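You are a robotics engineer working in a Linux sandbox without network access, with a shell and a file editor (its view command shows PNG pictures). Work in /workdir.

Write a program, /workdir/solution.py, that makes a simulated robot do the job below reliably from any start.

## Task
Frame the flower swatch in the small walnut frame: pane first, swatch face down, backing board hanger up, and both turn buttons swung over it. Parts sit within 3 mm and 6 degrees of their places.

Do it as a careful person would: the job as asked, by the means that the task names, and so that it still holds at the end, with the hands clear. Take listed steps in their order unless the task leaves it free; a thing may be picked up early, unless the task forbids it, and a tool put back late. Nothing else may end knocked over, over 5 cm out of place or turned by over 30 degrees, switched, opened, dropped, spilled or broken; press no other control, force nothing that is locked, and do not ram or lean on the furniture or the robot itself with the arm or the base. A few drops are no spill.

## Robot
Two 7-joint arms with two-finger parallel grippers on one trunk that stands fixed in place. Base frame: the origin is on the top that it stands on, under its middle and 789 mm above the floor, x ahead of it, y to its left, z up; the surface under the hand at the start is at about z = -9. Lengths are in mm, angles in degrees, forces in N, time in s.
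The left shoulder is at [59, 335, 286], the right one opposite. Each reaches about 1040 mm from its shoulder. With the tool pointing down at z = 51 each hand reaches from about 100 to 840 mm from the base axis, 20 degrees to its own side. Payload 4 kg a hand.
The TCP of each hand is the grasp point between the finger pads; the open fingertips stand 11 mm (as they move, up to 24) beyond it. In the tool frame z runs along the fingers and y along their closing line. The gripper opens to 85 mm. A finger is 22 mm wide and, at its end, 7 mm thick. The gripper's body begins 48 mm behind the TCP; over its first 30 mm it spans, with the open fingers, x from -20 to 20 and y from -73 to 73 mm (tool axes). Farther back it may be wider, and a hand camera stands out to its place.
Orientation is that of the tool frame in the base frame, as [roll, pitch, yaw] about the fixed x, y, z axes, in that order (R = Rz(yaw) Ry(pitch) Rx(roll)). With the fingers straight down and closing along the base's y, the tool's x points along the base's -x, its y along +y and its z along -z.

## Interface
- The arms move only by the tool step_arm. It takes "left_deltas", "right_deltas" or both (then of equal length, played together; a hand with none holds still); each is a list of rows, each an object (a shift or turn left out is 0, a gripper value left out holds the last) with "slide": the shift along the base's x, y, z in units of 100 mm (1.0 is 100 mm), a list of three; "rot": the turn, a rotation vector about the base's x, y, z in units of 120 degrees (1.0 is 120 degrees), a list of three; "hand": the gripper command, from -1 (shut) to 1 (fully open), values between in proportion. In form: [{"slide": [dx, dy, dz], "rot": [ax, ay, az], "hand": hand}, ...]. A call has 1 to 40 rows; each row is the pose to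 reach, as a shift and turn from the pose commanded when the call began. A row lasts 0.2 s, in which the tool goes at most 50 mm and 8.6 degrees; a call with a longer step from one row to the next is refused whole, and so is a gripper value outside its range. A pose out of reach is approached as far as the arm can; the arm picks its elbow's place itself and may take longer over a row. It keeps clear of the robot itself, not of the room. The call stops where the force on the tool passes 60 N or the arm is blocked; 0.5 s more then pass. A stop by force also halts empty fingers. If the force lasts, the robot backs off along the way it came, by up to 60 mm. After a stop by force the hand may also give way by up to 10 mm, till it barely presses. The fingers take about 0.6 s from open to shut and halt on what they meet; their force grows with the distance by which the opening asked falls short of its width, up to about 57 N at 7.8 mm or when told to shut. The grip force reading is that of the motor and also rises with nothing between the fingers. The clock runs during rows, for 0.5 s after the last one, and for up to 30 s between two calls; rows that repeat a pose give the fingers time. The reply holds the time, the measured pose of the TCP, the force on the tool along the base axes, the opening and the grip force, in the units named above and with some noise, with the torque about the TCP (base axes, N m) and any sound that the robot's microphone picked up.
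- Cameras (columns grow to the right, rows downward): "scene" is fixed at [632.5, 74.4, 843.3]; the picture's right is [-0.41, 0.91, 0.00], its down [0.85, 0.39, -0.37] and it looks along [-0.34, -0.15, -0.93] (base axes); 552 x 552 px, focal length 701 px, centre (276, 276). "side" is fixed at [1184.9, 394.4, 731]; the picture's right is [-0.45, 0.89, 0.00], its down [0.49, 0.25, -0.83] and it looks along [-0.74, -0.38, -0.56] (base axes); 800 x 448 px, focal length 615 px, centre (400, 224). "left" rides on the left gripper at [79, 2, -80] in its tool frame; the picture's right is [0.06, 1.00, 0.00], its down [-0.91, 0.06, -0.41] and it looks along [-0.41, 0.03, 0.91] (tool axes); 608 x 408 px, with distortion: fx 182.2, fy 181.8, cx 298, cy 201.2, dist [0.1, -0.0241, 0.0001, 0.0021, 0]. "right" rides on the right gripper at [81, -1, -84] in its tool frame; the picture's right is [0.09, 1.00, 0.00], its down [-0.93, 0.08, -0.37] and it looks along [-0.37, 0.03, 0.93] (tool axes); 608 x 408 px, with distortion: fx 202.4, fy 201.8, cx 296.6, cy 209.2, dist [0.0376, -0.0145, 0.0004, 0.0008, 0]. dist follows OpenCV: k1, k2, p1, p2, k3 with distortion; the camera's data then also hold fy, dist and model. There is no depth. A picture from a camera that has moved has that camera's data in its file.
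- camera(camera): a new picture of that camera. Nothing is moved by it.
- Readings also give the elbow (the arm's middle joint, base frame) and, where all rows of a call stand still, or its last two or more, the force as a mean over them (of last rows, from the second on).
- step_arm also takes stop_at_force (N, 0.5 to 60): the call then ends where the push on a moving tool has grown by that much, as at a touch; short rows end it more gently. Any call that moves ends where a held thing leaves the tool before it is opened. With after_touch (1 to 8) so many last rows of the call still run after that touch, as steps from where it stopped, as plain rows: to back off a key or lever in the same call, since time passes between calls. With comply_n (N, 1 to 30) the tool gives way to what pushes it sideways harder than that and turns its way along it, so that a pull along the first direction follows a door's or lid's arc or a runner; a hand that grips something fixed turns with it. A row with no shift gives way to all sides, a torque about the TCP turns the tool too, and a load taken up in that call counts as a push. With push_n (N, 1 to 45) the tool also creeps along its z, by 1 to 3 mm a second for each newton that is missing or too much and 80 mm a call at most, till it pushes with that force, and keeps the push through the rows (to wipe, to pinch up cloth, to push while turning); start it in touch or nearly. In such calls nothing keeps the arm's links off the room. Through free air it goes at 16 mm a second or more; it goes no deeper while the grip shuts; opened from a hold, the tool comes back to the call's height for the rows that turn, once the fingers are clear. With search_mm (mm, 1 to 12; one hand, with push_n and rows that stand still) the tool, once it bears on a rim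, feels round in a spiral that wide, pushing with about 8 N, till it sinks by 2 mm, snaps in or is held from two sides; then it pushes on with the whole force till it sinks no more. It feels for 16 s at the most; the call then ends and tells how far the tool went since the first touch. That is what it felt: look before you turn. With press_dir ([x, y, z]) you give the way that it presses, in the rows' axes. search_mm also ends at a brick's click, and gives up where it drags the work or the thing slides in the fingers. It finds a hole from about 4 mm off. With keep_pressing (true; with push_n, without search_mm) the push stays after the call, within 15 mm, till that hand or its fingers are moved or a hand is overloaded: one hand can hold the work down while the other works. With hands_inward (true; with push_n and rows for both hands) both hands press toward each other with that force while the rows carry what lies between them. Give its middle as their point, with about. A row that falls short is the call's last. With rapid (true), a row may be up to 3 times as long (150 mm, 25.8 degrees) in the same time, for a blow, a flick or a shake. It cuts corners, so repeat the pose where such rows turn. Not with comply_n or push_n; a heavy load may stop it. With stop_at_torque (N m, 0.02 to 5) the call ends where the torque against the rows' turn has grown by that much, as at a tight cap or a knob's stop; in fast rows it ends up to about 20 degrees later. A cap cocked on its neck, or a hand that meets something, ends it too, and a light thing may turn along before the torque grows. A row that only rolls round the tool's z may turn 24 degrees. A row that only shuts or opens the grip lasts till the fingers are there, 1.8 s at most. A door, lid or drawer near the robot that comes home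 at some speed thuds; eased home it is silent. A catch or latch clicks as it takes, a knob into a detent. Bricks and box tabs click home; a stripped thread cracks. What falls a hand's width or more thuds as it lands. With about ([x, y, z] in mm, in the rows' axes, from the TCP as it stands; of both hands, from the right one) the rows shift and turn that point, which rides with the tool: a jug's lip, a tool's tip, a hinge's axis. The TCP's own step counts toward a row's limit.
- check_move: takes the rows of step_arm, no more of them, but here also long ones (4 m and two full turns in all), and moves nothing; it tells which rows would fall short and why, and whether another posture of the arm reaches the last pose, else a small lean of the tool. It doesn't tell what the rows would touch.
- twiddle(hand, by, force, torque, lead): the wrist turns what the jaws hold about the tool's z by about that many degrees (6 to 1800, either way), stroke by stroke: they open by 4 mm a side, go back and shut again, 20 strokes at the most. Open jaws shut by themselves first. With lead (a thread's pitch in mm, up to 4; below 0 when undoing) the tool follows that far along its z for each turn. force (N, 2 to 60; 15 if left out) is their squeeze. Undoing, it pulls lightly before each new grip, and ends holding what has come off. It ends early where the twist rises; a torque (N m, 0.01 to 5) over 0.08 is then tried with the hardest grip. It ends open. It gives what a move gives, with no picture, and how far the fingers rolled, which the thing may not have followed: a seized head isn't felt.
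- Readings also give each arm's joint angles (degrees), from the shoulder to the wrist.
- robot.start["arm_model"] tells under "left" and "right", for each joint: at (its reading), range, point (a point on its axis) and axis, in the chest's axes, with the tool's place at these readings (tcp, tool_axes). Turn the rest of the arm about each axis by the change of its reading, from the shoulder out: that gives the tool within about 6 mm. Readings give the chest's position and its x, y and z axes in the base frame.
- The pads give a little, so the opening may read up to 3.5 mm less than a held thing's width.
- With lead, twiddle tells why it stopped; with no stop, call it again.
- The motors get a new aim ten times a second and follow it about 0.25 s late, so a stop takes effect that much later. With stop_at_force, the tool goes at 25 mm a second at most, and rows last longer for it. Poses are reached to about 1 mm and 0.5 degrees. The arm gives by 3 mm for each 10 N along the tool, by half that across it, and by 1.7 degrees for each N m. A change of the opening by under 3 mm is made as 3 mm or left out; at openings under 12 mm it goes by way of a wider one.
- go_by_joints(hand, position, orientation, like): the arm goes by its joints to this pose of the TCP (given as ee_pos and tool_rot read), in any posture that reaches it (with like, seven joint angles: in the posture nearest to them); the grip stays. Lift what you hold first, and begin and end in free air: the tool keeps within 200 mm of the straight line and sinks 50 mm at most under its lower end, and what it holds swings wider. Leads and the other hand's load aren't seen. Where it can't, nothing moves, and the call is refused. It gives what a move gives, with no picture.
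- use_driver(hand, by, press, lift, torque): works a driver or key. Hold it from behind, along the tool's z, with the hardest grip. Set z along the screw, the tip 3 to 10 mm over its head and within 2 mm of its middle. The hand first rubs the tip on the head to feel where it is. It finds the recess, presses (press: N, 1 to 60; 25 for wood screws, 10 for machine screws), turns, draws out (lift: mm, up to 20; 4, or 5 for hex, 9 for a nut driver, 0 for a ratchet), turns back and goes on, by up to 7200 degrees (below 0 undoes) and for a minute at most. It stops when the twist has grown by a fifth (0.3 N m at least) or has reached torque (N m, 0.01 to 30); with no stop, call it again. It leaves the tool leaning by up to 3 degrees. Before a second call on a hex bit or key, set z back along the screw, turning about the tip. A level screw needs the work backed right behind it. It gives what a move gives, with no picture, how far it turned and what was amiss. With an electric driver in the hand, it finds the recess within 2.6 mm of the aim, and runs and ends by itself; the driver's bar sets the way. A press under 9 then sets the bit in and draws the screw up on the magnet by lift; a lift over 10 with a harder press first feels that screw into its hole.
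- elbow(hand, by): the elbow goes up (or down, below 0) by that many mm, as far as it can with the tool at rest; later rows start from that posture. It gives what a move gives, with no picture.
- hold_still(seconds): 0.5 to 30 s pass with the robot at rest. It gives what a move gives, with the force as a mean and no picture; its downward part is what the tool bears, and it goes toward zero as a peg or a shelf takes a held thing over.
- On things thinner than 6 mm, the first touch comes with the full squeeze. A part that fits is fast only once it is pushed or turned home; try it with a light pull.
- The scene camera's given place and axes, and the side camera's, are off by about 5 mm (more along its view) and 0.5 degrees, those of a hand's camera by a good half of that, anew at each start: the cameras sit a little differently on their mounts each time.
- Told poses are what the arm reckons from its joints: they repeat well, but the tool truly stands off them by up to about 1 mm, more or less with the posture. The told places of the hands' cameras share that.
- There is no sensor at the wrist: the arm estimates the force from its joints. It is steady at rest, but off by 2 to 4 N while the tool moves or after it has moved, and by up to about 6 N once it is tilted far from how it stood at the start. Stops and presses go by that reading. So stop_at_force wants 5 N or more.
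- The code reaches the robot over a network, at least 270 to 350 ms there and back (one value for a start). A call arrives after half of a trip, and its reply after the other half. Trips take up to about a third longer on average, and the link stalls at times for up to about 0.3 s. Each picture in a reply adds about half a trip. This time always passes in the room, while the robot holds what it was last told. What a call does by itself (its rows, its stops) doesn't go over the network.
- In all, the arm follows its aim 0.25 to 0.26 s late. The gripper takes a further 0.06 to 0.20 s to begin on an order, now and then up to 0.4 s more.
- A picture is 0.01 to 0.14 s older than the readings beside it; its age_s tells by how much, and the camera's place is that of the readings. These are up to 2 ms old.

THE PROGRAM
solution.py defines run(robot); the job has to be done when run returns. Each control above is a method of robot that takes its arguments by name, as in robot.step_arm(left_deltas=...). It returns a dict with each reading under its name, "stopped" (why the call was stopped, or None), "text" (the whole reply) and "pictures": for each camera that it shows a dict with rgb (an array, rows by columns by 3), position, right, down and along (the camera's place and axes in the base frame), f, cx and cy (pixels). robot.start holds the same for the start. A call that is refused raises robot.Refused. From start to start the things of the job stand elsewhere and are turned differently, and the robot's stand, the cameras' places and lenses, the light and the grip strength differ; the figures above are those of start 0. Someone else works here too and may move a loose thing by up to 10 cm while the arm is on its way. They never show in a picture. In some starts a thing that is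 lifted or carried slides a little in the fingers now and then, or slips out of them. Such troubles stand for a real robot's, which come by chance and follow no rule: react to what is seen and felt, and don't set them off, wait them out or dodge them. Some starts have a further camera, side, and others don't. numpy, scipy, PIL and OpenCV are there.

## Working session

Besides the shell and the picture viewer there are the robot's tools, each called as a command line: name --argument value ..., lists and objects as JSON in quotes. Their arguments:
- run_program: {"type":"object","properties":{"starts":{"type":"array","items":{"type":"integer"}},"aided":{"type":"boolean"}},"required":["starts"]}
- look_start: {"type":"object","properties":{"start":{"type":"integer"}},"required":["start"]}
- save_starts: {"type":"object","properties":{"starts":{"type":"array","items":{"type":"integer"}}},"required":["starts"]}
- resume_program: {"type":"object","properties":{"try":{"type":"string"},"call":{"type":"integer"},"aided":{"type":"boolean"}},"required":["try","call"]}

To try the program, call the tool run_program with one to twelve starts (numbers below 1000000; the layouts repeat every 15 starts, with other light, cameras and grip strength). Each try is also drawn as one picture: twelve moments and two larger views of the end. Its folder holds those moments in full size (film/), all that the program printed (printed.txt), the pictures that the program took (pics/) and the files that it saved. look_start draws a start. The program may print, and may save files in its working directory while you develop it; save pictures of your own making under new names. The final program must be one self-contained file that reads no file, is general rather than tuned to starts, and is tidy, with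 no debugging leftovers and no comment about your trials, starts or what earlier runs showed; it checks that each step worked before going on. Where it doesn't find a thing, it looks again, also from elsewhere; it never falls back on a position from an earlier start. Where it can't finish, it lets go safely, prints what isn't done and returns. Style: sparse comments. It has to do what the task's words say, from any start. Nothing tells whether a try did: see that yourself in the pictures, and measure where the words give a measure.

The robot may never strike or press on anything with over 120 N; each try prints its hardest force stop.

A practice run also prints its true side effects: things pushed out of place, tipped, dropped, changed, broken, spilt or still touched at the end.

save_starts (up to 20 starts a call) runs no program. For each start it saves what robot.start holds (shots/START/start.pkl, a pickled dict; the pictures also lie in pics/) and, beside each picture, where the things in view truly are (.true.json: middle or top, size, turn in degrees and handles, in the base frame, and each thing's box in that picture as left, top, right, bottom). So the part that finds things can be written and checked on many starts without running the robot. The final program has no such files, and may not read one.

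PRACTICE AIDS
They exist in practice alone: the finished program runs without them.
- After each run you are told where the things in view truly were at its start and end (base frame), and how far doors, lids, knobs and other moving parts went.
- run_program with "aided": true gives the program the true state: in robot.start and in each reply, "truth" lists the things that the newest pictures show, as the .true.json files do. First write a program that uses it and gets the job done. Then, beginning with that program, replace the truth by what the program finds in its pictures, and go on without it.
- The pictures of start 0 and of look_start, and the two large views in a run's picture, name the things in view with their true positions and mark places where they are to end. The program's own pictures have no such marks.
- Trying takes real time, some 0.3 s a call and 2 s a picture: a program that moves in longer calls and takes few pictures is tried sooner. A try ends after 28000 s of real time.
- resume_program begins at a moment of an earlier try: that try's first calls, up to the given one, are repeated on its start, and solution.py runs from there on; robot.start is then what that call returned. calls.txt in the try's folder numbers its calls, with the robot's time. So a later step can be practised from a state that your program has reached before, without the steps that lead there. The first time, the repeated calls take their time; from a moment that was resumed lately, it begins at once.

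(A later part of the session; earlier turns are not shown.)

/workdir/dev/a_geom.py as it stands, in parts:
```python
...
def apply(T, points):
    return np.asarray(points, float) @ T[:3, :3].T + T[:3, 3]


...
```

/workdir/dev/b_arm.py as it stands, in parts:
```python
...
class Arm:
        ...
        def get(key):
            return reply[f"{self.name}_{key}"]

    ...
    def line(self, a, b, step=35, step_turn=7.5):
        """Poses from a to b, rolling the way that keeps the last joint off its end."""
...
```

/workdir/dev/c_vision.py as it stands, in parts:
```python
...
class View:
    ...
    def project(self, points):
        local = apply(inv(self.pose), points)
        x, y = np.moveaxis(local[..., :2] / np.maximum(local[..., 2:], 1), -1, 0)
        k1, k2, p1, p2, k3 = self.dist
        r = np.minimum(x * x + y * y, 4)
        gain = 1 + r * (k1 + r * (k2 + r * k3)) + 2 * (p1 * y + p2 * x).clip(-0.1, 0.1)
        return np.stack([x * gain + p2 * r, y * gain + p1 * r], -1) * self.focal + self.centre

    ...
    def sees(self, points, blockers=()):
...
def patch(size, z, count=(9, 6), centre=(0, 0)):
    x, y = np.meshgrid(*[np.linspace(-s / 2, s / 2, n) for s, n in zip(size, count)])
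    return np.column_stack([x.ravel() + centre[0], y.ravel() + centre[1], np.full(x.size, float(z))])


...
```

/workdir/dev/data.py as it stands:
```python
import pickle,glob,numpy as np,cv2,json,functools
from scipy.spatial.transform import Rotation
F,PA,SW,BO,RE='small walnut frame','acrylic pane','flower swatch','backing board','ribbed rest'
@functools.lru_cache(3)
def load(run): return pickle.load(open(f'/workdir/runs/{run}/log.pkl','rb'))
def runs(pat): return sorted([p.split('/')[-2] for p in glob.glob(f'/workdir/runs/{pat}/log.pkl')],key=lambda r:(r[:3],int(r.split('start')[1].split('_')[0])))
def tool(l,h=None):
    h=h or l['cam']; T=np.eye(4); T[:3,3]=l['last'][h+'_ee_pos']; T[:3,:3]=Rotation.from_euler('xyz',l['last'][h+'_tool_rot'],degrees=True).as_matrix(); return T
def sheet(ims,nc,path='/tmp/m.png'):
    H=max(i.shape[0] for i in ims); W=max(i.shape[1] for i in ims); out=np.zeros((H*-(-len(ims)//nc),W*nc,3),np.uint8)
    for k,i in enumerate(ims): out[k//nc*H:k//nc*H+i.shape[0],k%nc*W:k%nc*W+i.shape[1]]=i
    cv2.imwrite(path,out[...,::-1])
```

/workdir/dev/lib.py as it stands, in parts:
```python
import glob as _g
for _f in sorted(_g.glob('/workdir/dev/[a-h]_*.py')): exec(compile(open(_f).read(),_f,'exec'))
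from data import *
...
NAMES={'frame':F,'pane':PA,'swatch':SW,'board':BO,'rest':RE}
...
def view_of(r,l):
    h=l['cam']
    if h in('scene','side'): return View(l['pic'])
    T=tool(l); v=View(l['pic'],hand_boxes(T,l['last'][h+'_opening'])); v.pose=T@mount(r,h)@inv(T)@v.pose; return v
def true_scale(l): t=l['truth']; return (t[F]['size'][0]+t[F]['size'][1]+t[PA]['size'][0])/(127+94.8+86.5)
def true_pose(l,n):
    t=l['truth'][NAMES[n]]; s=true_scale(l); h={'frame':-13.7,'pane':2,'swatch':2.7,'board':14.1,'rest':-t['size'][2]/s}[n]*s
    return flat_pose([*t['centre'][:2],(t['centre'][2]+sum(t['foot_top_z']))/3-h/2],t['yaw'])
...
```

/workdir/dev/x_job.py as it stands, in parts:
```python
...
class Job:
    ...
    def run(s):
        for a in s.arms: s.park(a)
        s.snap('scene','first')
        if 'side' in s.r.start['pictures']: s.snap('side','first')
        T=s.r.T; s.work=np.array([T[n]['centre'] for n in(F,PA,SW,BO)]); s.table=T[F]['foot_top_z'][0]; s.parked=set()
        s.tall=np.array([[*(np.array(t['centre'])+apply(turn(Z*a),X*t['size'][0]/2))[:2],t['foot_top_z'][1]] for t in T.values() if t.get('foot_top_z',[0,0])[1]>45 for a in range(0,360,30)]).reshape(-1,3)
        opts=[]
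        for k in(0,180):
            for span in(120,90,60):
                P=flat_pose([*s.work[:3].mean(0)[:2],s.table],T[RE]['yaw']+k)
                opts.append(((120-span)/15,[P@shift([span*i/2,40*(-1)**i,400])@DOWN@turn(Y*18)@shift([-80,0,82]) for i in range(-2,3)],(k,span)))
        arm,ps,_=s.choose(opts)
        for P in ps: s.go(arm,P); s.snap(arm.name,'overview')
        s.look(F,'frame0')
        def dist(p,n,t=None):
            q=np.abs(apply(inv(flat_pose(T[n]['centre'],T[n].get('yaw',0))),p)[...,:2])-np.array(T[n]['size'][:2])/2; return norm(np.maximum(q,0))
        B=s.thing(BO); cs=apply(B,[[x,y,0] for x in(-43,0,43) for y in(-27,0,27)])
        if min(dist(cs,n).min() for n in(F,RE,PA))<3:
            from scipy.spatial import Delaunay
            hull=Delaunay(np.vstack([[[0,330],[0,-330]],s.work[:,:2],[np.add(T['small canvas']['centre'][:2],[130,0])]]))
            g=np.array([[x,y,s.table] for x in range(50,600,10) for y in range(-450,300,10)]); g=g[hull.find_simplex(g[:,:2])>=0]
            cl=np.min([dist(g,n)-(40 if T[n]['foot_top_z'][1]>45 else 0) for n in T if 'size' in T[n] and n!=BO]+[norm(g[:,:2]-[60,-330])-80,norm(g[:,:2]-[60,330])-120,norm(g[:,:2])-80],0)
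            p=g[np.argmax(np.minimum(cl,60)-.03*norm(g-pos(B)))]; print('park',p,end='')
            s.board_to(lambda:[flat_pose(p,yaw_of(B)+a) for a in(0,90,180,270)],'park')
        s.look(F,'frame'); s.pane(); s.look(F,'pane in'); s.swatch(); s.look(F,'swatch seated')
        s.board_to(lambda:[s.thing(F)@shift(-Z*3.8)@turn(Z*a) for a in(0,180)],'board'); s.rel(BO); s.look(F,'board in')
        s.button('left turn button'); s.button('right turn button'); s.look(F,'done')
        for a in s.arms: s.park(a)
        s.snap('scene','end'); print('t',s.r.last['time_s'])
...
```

View /tmp/m.png

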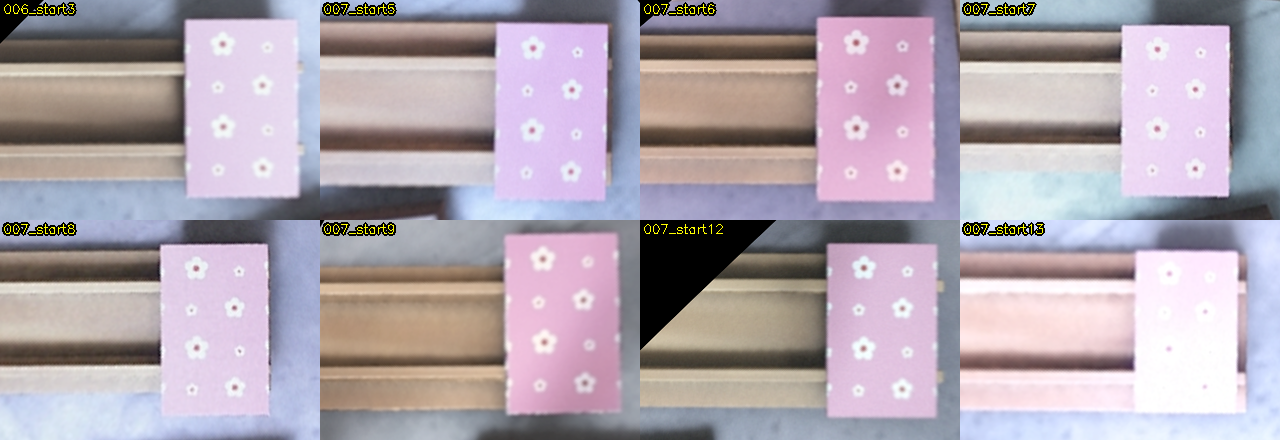

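View /tmp/m1.png

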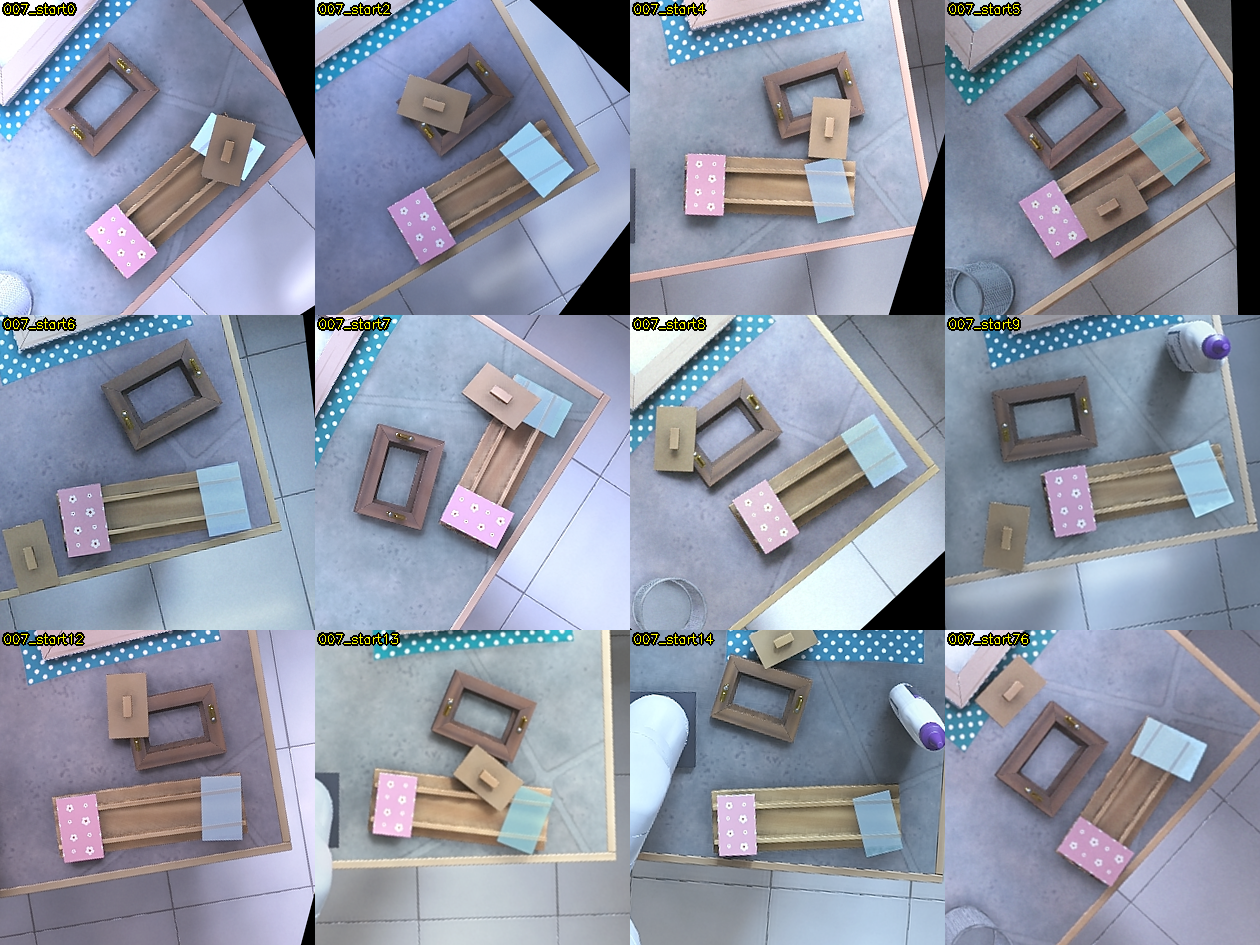

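```bash
cd /workdir && cat > /tmp/t7.py <<'E'
import sys; sys.path.insert(0,'/workdir/dev')
from lib import *
def lab(c): c=np.log(np.asarray(c,float)+12); return np.stack([c.mean(-1),c[...,0]-c[...,1],(c[...,0]+c[...,1])/2-c[...,2]],-1)
D={}
def add(l,v,ns):
    rgb=l['pic']['rgb']; al=lab(rgb[::4,::4]).reshape(-1,3); ref=np.median(al[al[:,0]>4.3],0)
    for n in ns:
        if NAMES[n] not in l['truth'] or F not in l['truth'] or PA not in l['truth']: continue
        pts=apply(true_pose(l,n),SHAPES[n].face*true_scale(l) if n!='rest' else patch((80,60),0)); uv=v.project(pts).round().astype(int)[v.sees(pts)]
        if len(uv)>10: c=np.median(lab(rgb[uv[:,1],uv[:,0]]),0); D.setdefault(n,[]).append([*c,*(c-ref),l['cam']=='scene'])
for r in runs('00[67]*'):
    for l in load(r):
        n={'frame0':'frame'}.get(l['tag'],l['tag'])
        if n in('first','overview') and l['cam']!='side': add(l,view_of(r,l),NAMES)
        elif n in NAMES: add(l,view_of(r,l),[n])
im=np.full((600,1200,3),255,np.uint8); col=dict(frame=(90,40,0),pane=(0,160,255),swatch=(255,0,200),board=(220,160,0),rest=(0,160,0))
for k in(0,1):
    for t in np.arange(-.6,.61,.2):
        cv2.line(im,(int(300+600*k+t*450),30),(int(300+600*k+t*450),570),(220,)*3 if abs(t)>.01 else (0,0,0)); cv2.line(im,(30+600*k,int(300+t*450)),(570+600*k,int(300+t*450)),(220,)*3 if abs(t)>.01 else (0,0,0))
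for n,d in D.items():
    d=np.array(d); print(n,len(d),np.percentile(d[:,3],[1,10,50,90,99]))
    for p in d:
        for k in(0,1): cv2.circle(im,(int(300+600*k+p[1+3*k]*450),int(300-p[2+3*k]*450)),3,col[n],-1 if p[6] else 1)
sheet([im],1)
E
python3 /tmp/t7.py
```

```text
frame 147 [-0.52 -0.44 -0.29 -0.11  0.09]
pane 117 [-0.6   0.04  0.2   0.36  0.43]
swatch 107 [0.08 0.14 0.28 0.41 0.45]
board 120 [-0.62 -0.24 -0.02  0.18  0.29]
rest 87 [-0.63 -0.38 -0.16 -0.    0.1 ]
```

View /tmp/m.png

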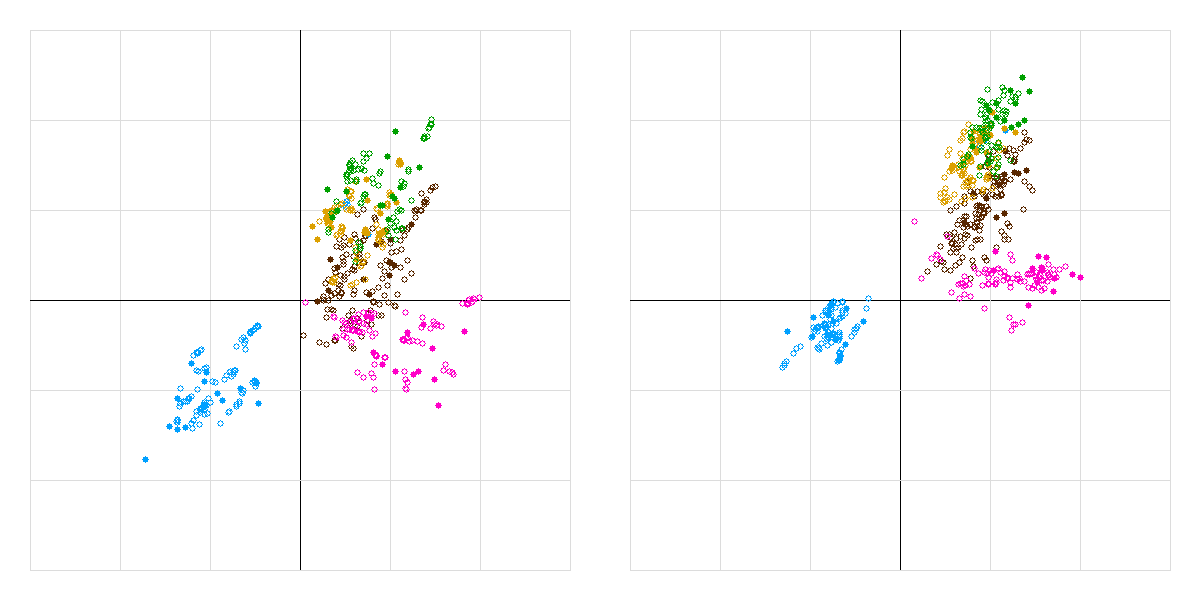

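```bash
cd /workdir; ls; ls dev runs; cat dev/a_geom.py dev/b_arm.py
```

```text
dev
pics
runs
shots
solution.py
start0
tab.py
dev:
a_geom.py
b_arm.py
base0.py
c_vision.py
data.py
lib.py
mont.py
util.py
x_bot.py
x_e1.py
x_job.py
x_mech.py

runs:
002_start1
003_start16
004_start31
004_start46
004_start61
005_start31
005_start61
006_start14
006_start3
006_start76
007_start0
007_start12
007_start13
007_start14
007_start2
007_start4
007_start5
007_start6
007_start7
007_start76
007_start8
007_start9
008_start6
008_start91
"""Frames the flower swatch: pane, swatch face down, backing board, then both turn buttons."""
import collections
import itertools

import cv2
import numpy as np
from scipy import ndimage
from scipy.spatial.transform import Rotation

X, Y, Z = np.eye(3)


# ---------------------------------------------------------------- geometry

def norm(v):
    return np.linalg.norm(v, axis=-1)


def unit(v):
    return v / np.maximum(norm(v), 1e-9)[..., None]


def wrap(angle, period=360):
    return (angle + period / 2) % period - period / 2


def bearing(v):
    return np.degrees(np.arctan2(v[1], v[0]))


def angle_between(a, b):
    return np.degrees(np.arccos(np.clip(unit(a) @ unit(b), -1, 1)))


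def shift(v):
    T = np.eye(4)
    T[:3, 3] = v
    return T


def turn(v):
    T = np.eye(4)
    T[:3, :3] = cv2.Rodrigues(np.radians(np.asarray(v, float)))[0]
    return T


def turn_about(point, v):
    return shift(point) @ turn(v) @ shift(-np.asarray(point))


def rotvec(R):
    return Rotation.from_matrix(R[:3, :3]).as_rotvec(degrees=True)


def inv(T):
    return np.linalg.inv(T)


def pos(T):
    return T[:3, 3]


def apply(T, points):
    return np.asarray(points, float) @ T[:3, :3].T + T[:3, 3]


def flat_pose(centre, yaw):
    return shift(centre) @ turn(Z * yaw)


def yaw_of(T):
    return bearing(T[:3, 0])


def tilt_of(T):
    return angle_between(T[:3, 2], Z)


def gap(a, b):
    """Distance and angle between two poses."""
    return norm(pos(a) - pos(b)), norm(rotvec(a[:3, :3] @ b[:3, :3].T))


DOWN = turn(X * 180)
HALF_TURN = turn(Z * 180)


def tool_pose(point, heading, swing=(0, 0, 0)):
    """A tool that points down with its camera toward heading, then swung aside."""
    return shift(point) @ turn(swing) @ turn(Z * heading) @ DOWN


def split_pose(T):
    swing = unit(np.cross(-Z, T[:3, 2])) * angle_between(-Z, T[:3, 2])
    return pos(T), yaw_of(turn(-swing) @ T), swing



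# ---------------------------------------------------------------- arms

FULL_OPENING = 85
UPPER_ARM, FOREARM, WRIST = 420, 314, 309
# Balls (x, y, z, radius) in the tool frame that cover the hand, its camera and the wrist.
HAND_BALLS = np.array([
    [0, 30, -10, 26], [0, -30, -10, 26], [0, 40, -62, 36], [0, -40, -62, 36], [0, 0, -110, 48],
    [80, 0, -92, 34], [-55, 0, -118, 32], [0, 0, -170, 48], [55, 0, -170, 42], [0, 0, -240, 48],
    [0, 0, -WRIST, 58]])


class Trouble(Exception):
    """A step did not go as planned."""


def tip_reach(opening):
    """How far the fingertips stand beyond the TCP."""
    return 10.5 + (np.sqrt(57.15 ** 2 - (opening / 2 - 5) ** 2) - 43.1) * 0.942


def eased(count):
    steps = np.minimum(np.minimum(np.arange(1, count + 3), np.arange(count + 2, 0, -1)), 3)
    return np.cumsum(steps) / steps.sum()


class Arm:
    def __init__(self, robot, name):
        self.robot, self.name = robot, name
        self.outward = 1 if name == "left" else -1
        self.shoulder = np.add(robot.start["arm_model"][name]["point"][1], robot.start["chest position"])
        self.read(robot.start)
        self.aim = self.pose

    def read(self, reply):
        def get(key):
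            return reply[f"{self.name}_{key}"]

        self.pose = shift(get("ee_pos"))
        self.pose[:3, :3] = Rotation.from_euler("xyz", get("tool_rot"), degrees=True).as_matrix()
        self.opening, self.squeeze = get("opening"), get("grasp_force")
        self.force, self.joints = np.array(get("force")), get("joint angles")

    def wrist(self, T):
        return apply(T, -Z * WRIST) - self.shoulder

    def strain(self, T):
        """How awkward a tool pose is with the elbow up: 0 is easy, over 50 is hopeless."""
        wrist = self.wrist(T)
        span = norm(wrist)
        if not 246 < span < 728:
            return 100
        dip = np.arccos((FOREARM ** 2 + span ** 2 - UPPER_ARM ** 2) / (2 * FOREARM * span))
        forearm = apply(turn(unit(np.cross(Z, wrist)) * np.degrees(dip)), wrist)
        bend = angle_between(forearm, T[:3, 2])
        roll = angle_between(np.cross(T[:3, 2], forearm), T[:3, 1])
        excess = [(300 - span) / 25, (span - 670) / 25, (20 - bend) / 12, (bend - 95) / 10,
                  (roll - 115) / 25, (150 - norm(wrist[:2])) / 30, -wrist[0] / 50]
        return np.sum(np.maximum(excess, 0) ** 2)

    def line(self, a, b, step=35, step_turn=7.5):
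        """Poses from a to b, rolling the way that keeps the last joint off its end."""
        (p, heading, swing), (q, last_heading, last_swing) = split_pose(a), split_pose(b)
        start, end = bearing(self.wrist(a)), bearing(self.wrist(b))
        wound = -self.outward * self.joints[6] if gap(a, self.aim)[1] < 1 else 0
        roll = wrap(last_heading - end) + end - wrap(heading - start - wound) - start - wound
        if gap(a, b)[1] < 15:
            roll = wrap(roll)
        count = max(norm(q - p) / step, (abs(roll) + norm(last_swing - swing)) / step_turn)
        return [tool_pose(p + (q - p) * t, heading + roll * t, swing + (last_swing - swing) * t)
                for t in (eased(int(np.ceil(count))) if count > 0.5 else [1])]

    def rows(self, poses, openings=None):
        rows, before = [], np.zeros(3)
        for k, T in enumerate(poses):
            v = rotvec(T[:3, :3] @ self.aim[:3, :3].T)
            before = min(v, v - unit(v) * 360, key=lambda w: norm(w - before))
            rows.append({"slide": ((pos(T) - pos(self.aim)) / 100).tolist(), "rot": (before / 120).tolist()})
            if openings:
                rows[-1]["hand"] = float(np.clip(2 * openings[k] / FULL_OPENING - 1, -1, 1))
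        return {f"{self.name}_deltas": rows}

    def can_follow(self, poses):
        try:
            return "every row is in reach" in self.robot.check_move(**self.rows(poses))["text"]
        except self.robot.Refused:
            return False

    def send(self, poses, openings=None, **options):
        try:
            reply = self.robot.step_arm(**self.rows(poses, openings), **options)
        except self.robot.Refused as refusal:
            raise Trouble(f"a move was refused: {refusal}") from None
        self.read(reply)
        self.aim = poses[-1]
        if reply["stopped"] or "out of reach" in reply["text"]:
            self.aim = self.pose
            return reply["stopped"] or "a pose was out of reach"
        return None

    def follow(self, poses, openings=None, free=True):
        """Plays the poses. In free air the readings also correct the reckoned aim."""
        poses, openings = poses + poses[-1:], openings and openings + openings[-1:]
        for k in range(0, len(poses), 40):
            stop = self.send(poses[k:k + 40], openings and openings[k:k + 40])
            if stop:
                raise Trouble(stop)
        if free:
            off, twist = gap(self.pose, self.aim)
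            share = 1 if off > 1.2 or twist > 0.7 else 0.3
            twist = rotvec(self.pose[:3, :3] @ self.aim[:3, :3].T)
            self.aim = (shift((pos(self.pose) - pos(self.aim)) * share)
                        @ turn_about(pos(self.aim), twist * share) @ self.aim)

    def move(self, T, step=35, free=True):
        self.follow(self.line(self.aim, T, step), free=free)

    def grip(self, *openings):
        self.follow([self.aim] * len(openings), list(openings), free=False)

    def touch(self, T, force=6):
        """Creeps toward T and tells whether the tool met something on the way."""
        start, way = self.aim, pos(T) - pos(self.aim)
        count = int(np.clip(norm(way) / 1.5, 1, 40))
        stop = self.send([shift(way * (k + 1) / count) @ start for k in range(count)], stop_at_force=force)
        if stop:
            self.aim = shift(unit(way) * ((pos(self.pose) - pos(start)) @ unit(way))) @ start
        return bool(stop)
```

```bash
cd /workdir; cat dev/c_vision.py; cat dev/lib.py dev/data.py dev/mont.py
```

```text
# ---------------------------------------------------------------- pictures

# Brightness, then red against green and yellow against blue, which count for more.
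OPPONENT = np.array([[0.3, 1, 0.5], [0.4, -1, 0.5], [0.3, 0, -1]], np.float32) * np.float32([1, 1.5, 1.5])


def box(pose, low, high):
    return inv(pose), np.minimum(low, high), np.maximum(low, high)


def hand_boxes(tool, opening):
    tip, half = tip_reach(opening), opening / 2
    boxes = [box(tool, [-38, -45, -140], [38, 45, -62]), box(tool, [-22, -40, -70], [22, 40, -52])]
    for side in (-1, 1):
        boxes += [box(tool, [-12, side * (half - 0.5), tip - 39], [12, side * (half + 9), tip + 1]),
                  box(tool, [-9, side * half, tip - 39], [9, side * (half + 15), tip - 2]),
                  box(tool, [-20, side * max(half - 14, 0), -100], [20, side * (half + 32), tip - 36])]
    return boxes


class View:
    """A picture, its camera's place and the boxes that hide parts of it."""

    def __init__(self, picture, blockers=()):
        self.image = picture["rgb"].astype(np.float32) @ OPPONENT
        self.pose = shift(picture["position"])
        self.pose[:3, :3] = np.column_stack([picture["right"], picture["down"], picture["along"]])
        self.focal = np.array([picture["f"], picture.get("fy", picture["f"])])
        self.centre = np.array([picture["cx"], picture["cy"]]) - 0.5
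        self.dist = picture.get("dist", np.zeros(5))
        self.blockers = list(blockers)

    def project(self, points):
        local = apply(inv(self.pose), points)
        x, y = np.moveaxis(local[..., :2] / np.maximum(local[..., 2:], 1), -1, 0)
        k1, k2, p1, p2, k3 = self.dist
        r = np.minimum(x * x + y * y, 4)
        gain = 1 + r * (k1 + r * (k2 + r * k3)) + 2 * (p1 * y + p2 * x).clip(-0.1, 0.1)
        return np.stack([x * gain + p2 * r, y * gain + p1 * r], -1) * self.focal + self.centre

    def at(self, pixels):
        grid = pixels.astype(np.float32).reshape(len(pixels), -1, 2)
        colours = cv2.remap(self.image, grid, None, cv2.INTER_LINEAR, borderMode=cv2.BORDER_REPLICATE)
        return colours.reshape(*pixels.shape[:-1], 3)

    def colours(self, points):
        return self.at(self.project(points))

    def sees(self, points, blockers=()):
        pixels = self.project(points)
        seen = np.all((pixels > 3) & (pixels < np.array(self.image.shape[1::-1]) - 4), -1)
        for to_box, low, high in self.blockers + list(blockers):
            eye = apply(to_box, pos(self.pose))
            ray = apply(to_box, points) - eye + 1e-9
            a, b = (low - eye) / ray, (high - eye) / ray
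            enter, leave = np.minimum(a, b).max(-1), np.maximum(a, b).min(-1)
            seen &= (enter > leave) | (leave < 0) | (enter > 1 - 0.6 / norm(ray))
        return seen


# ---------------------------------------------------------------- shapes

# Sizes at scale 1; the true scale is measured.
SHEET = np.array([86.5, 54.4])
FRAME, POCKET, WINDOW = np.array([127, 94.8]), np.array([89.2, 57]), np.array([79, 47])
FRAME_HEIGHT, POCKET_DEPTH = 13.7, 9.3
THICKNESS = {"pane": 2, "swatch": 2.7, "board": 3.5}
HANGER = np.array([26, 12, 10.6])


def outline(size, z, drop=0, centre=(0, 0), hole=False, sides=range(4), piece=12):
    """Short stretches of a rectangle's edges: start, end, way off the face, and the wall below."""
    stretches = []
    for side in sides:
        out = apply(turn(Z * 90 * side), X)
        half = size[1 - side % 2] / 2 - 1.5
        stops = np.linspace(-half, half, max(1, round(2 * half / piece)) + 1)
        points = [*centre, z] + out * size[side % 2] / 2 + np.cross(Z, out) * stops[:, None]
        stretches += [[a, b, -out if hole else out, -Z * drop] for a, b in zip(points, points[1:])]
    return stretches


def patch(size, z, count=(9, 6), centre=(0, 0)):
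    x, y = np.meshgrid(*[np.linspace(-s / 2, s / 2, n) for s, n in zip(size, count)])
    return np.column_stack([x.ravel() + centre[0], y.ravel() + centre[1], np.full(x.size, float(z))])


def block(size, bottom, top, centre=(0, 0)):
    half = np.array(size[:2]) / 2
    return [*(centre - half), bottom], [*(centre + half), top]


class Shape:
    def __init__(self, edges, face, blocks=()):
        self.edges, self.face, self.blocks = np.array(edges, float), np.array(face), np.array(blocks)


def finger_shape(opening, origin):
    """The outline of both pads, in the tool's axes about origin."""
    tip, half, edges, face = tip_reach(opening), opening / 2, [], []
    for side in (-1, 1):
        stretches = [[(9.3, half + 3, tip), (9.3, half + 7, tip), X],
                     [(9.3, half + 8.1, tip - 1.5), (9.3, half + 8.1, tip - 5.5), Y]]
        stretches += [[(x, half, tip), (x + 7, half, tip), -Y] for x in (-7, 0)]
        stretches += [[(-10, half, tip - z), (-10, half, tip - z - 9), -X] for z in (6, 15, 24)]
        edges += [np.array([a, b, out, (0, 0, 0)]) * [1, side, 1] for a, b, out in stretches]
        face += [[x, side * half, tip - z] for x in (-4, 4) for z in (12, 25)]
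    edges = np.array(edges)
    edges[:, :2] -= origin
    return Shape(edges, face - origin)


def ring(size, z):
    return np.array(outline(size, z))[:, 0]


RIM = (FRAME - POCKET) / 2
SHAPES = {
    "frame": Shape(outline(FRAME, 0) + outline(POCKET, 0, hole=True), ring(FRAME - RIM, 0)),
    "pane": Shape(outline(SHEET, 2, 2), patch(SHEET - 16, 2)),
    "swatch": Shape(outline(SHEET, 2.7, 2.7), patch(SHEET - 16, 2.7), [block(SHEET, 0, 2.7)]),
    "board": Shape(outline(SHEET, 3.5, 0.5), ring(SHEET - 18, 3.5),
                   [block(SHEET, 0, 3.5), block(HANGER, 3.5, 3.5 + HANGER[2])]),
}


def boxes_of(shape, pose, scale):
    return [box(pose, low * scale, high * scale) for low, high in shape.blocks]


# ---------------------------------------------------------------- fitting shapes to edges

Fit = collections.namedtuple("Fit", "pose scale support shown")


def nudged(pose, change):
    return shift(change[:3]) @ turn_about(pos(pose), change[3:6]) @ pose


def find_edges(view, shape, pose, scale, reach, blockers):
    """For each visible stretch: how it moves with the pose, and the likely edges across it."""
    a, b = (apply(pose, shape.edges[:, k] * scale) for k in (0, 1))
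    out, wall = (shape.edges[:, k] @ pose[:3, :3].T for k in (2, 3))
    wall = wall * scale * (np.sum((pos(view.pose) - a) * out, 1) > 0)[:, None]
    a, b = a + wall, b + wall
    blockers = list(blockers) + boxes_of(shape, pose, scale)
    middle, face = (a + b) / 2, apply(pose, shape.face * scale)
    seen = view.sees(np.array([a, b, middle]), blockers).all(0)
    face_seen = view.sees(face, blockers)
    own = np.median(view.colours(face[face_seen] if face_seen.any() else face), 0)

    start, end, centre = view.project(a), view.project(b), view.project(middle)
    across = unit((end - start) @ [[0, 1], [-1, 0]])
    across *= np.sign(np.sum((view.project(middle + out) - centre) * across, 1))[:, None]
    steps = np.arange(-reach - 3, reach + 3.1, 0.5)
    pixels = (centre[:, None, None] + across[:, None, None] * steps[:, None, None]
              + (end - start)[:, None, None] * np.linspace(-0.5, 0.5, 11)[:, None])
    colours = view.at(pixels).mean(2)
    slope = 2 * norm(ndimage.gaussian_filter1d(colours, 1.2, axis=1, order=1))
    unlike = norm((colours - own) * [0.5, 1, 1]) + 4
    inner, outer = np.roll(unlike, 5, 1), np.roll(unlike, -5, 1)
    merit = np.tanh((slope / 6) ** 2) * (0.3 + 0.7 * np.clip(0.3 + 1.5 * (outer - inner) / (outer + inner), 0, 1))
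    before, after = np.roll(slope, 1, 1), np.roll(slope, -1, 1)
    merit *= (slope > before) & (slope >= after) & (np.abs(steps) <= reach)
    merit *= np.sqrt(slope / (ndimage.maximum_filter1d(slope, 13, axis=1) + 1e-6))
    place = steps + 0.25 * ((after - before) / np.maximum(2 * slope - before - after, 1e-6)).clip(-1, 1)
    best = np.argsort(-merit, 1)[:, :4]

    pull = np.column_stack([np.sum((view.project(middle + axis) - centre) * across, 1) for axis in (X, Y, Z)])
    lever = middle - pos(pose)
    moves = np.column_stack([pull, np.radians(np.cross(lever, pull)), np.sum(lever * pull, 1) / 100])
    return moves[seen], np.take_along_axis(place, best, 1)[seen], np.take_along_axis(merit, best, 1)[seen]


def fit(shape, pose, scale, views, spread, blockers=()):
    """Refines a pose; spread tells how far x, y, z, the three turns and the size (%) may be off."""
    spread = np.maximum(spread, 1e-3)
    dice, total = np.random.default_rng(0), np.zeros(7)
    zoom = max(view.focal[0] / norm(pos(view.pose) - apply(pose, shape.face[0])) for view in views)
    for reach, guesses in ((np.ceil(3 + 2.5 * spread[0] * zoom), 160), (4, 24), (3, 1)):
        found = [find_edges(view, shape, pose, scale, reach, blockers) for view in views]
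        moves, places, merits = (np.concatenate(column) for column in zip(*found))
        if len(moves) < 5:
            return Fit(pose, scale, 0, 0)
        changes = dice.normal(size=(guesses, 7)) * spread * np.linspace(0, 1.2 if guesses > 100 else 0.3, guesses)[:, None]
        for slack in (reach / 2, reach / 3.5, 1.2, 0.9, 0.7, 0.7):
            misses = places - (changes @ moves.T)[..., None]
            weights = merits * np.exp(-0.5 * (misses / slack) ** 2)
            aims, weights = places[np.arange(len(places)), weights.argmax(2)], weights.max(2)
            weighted = moves.T * weights[:, None] * 4 / slack ** 2
            changes = np.linalg.solve(weighted @ moves + np.diag(spread ** -2.0),
                                      weighted @ aims[..., None] - (total / spread ** 2)[:, None])[..., 0]
        best = np.argmax(weights.sum(1) - 0.12 * np.sum(((total + changes) / spread) ** 2, 1))
        total += changes[best]
        pose, scale = nudged(pose, changes[best]), scale * (1 + changes[best, 6] / 100)
    return Fit(pose, scale, weights[best].mean(), len(moves) / len(shape.edges) / len(views))


def mount_error(view, tool, opening):
    """The correction, in the tool frame, that puts a hand camera where its view of the pads says."""
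    origin = apply(inv(tool), pos(view.pose))
    told = tool @ shift(origin)
    found = fit(finger_shape(opening, origin), told, 1, [view], [2.5, 2.5, 2.5, 0.3, 0.3, 0.3, 0])
    return inv(tool) @ told @ inv(found.pose) @ tool, found.support
import glob as _g
for _f in sorted(_g.glob('/workdir/dev/[a-h]_*.py')): exec(compile(open(_f).read(),_f,'exec'))
from data import *
np.set_printoptions(precision=2,suppress=True,linewidth=200)
def overlay(pic,view,shape,pose,scale,size=300,margin=12,extra=()):
    P=view.project(apply(pose,shape.edges[:,:2]*scale)); lo,hi=P.reshape(-1,2).min(0)-margin,P.reshape(-1,2).max(0)+margin; k=size/(hi-lo).max(); c=(lo+hi)/2
    im=cv2.warpAffine((255*(pic['rgb']/255)**.8).astype(np.uint8),np.array([[k,0,size/2-k*c[0]],[0,k,size/2-k*c[1]]]),(size,size),flags=cv2.INTER_CUBIC)
    for p in ((P.mean(1)-c)*k+size/2): cv2.circle(im,tuple((p*16).round().astype(int)),20,(255,0,0),-1,cv2.LINE_AA,4)
    for p in extra: cv2.circle(im,tuple((((view.project(p)-c)*k+size/2)*16).round().astype(int)),20,(0,255,0),-1,cv2.LINE_AA,4)
    return im
def label(im,t):
    im=np.ascontiguousarray(im); cv2.putText(im,t,(3,13),0,.42,(0,0,0),3); cv2.putText(im,t,(3,13),0,.42,(255,255,0),1); return im
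NAMES={'frame':F,'pane':PA,'swatch':SW,'board':BO,'rest':RE}
@functools.lru_cache(None)
def mount(r,h):
    L=[l for l in load(r) if l['cam']==h and l['last'][h+'_opening']>84][:6]
    return mount_error(View(dict(L[0]['pic'],rgb=np.mean([l['pic']['rgb'] for l in L],0))),tool(L[0]),L[0]['last'][h+'_opening'])[0]
def view_of(r,l):
    h=l['cam']
    if h in('scene','side'): return View(l['pic'])
    T=tool(l); v=View(l['pic'],hand_boxes(T,l['last'][h+'_opening'])); v.pose=T@mount(r,h)@inv(T)@v.pose; return v
def true_scale(l): t=l['truth']; return (t[F]['size'][0]+t[F]['size'][1]+t[PA]['size'][0])/(127+94.8+86.5)
def true_pose(l,n):
    t=l['truth'][NAMES[n]]; s=true_scale(l); h={'frame':-13.7,'pane':2,'swatch':2.7,'board':14.1,'rest':-t['size'][2]/s}[n]*s
    return flat_pose([*t['centre'][:2],(t['centre'][2]+sum(t['foot_top_z']))/3-h/2],t['yaw'])
def rectify(l,v,P,size,k):
    g=patch(size,0,(int(size[0]*k),int(size[1]*k))); g[:,1]*=-1; uv=v.project(apply(P,g)).reshape(int(size[1]*k),-1,2).astype(np.float32)
    return (255*(cv2.remap(l['pic']['rgb'],uv,None,cv2.INTER_CUBIC)/255)**.8).astype(np.uint8)
import pickle,glob,numpy as np,cv2,json,functools
from scipy.spatial.transform import Rotation
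F,PA,SW,BO,RE='small walnut frame','acrylic pane','flower swatch','backing board','ribbed rest'
@functools.lru_cache(3)
def load(run): return pickle.load(open(f'/workdir/runs/{run}/log.pkl','rb'))
def runs(pat): return sorted([p.split('/')[-2] for p in glob.glob(f'/workdir/runs/{pat}/log.pkl')],key=lambda r:(r[:3],int(r.split('start')[1].split('_')[0])))
def tool(l,h=None):
    h=h or l['cam']; T=np.eye(4); T[:3,3]=l['last'][h+'_ee_pos']; T[:3,:3]=Rotation.from_euler('xyz',l['last'][h+'_tool_rot'],degrees=True).as_matrix(); return T
def sheet(ims,nc,path='/tmp/m.png'):
    H=max(i.shape[0] for i in ims); W=max(i.shape[1] for i in ims); out=np.zeros((H*-(-len(ims)//nc),W*nc,3),np.uint8)
    for k,i in enumerate(ims): out[k//nc*H:k//nc*H+i.shape[0],k%nc*W:k%nc*W+i.shape[1]]=i
    cv2.imwrite(path,out[...,::-1])
import sys,pickle,numpy as np,cv2
L=pickle.load(open(sys.argv[1]+'/log.pkl','rb'))
idx=eval(sys.argv[2]); nc=int(sys.argv[3]) if len(sys.argv)>3 else 3
ims=[]
for i in idx:
    im=np.ascontiguousarray(L[i]['pic']['rgb'][...,::-1]); 
    if im.shape[:2]!=(408,608):
        s=min(408/im.shape[0],608/im.shape[1]); t=cv2.resize(im,None,fx=s,fy=s); im=np.zeros((408,608,3),np.uint8); im[:t.shape[0],:t.shape[1]]=t
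    cv2.putText(im,f"{i} {L[i]['cam']} {L[i]['tag']}",(5,15),0,.5,(0,255,255),1); ims.append(im)
while len(ims)%nc: ims.append(ims[0]*0)
cv2.imwrite('/tmp/m.png',np.vstack([np.hstack(ims[k:k+nc]) for k in range(0,len(ims),nc)]))
```

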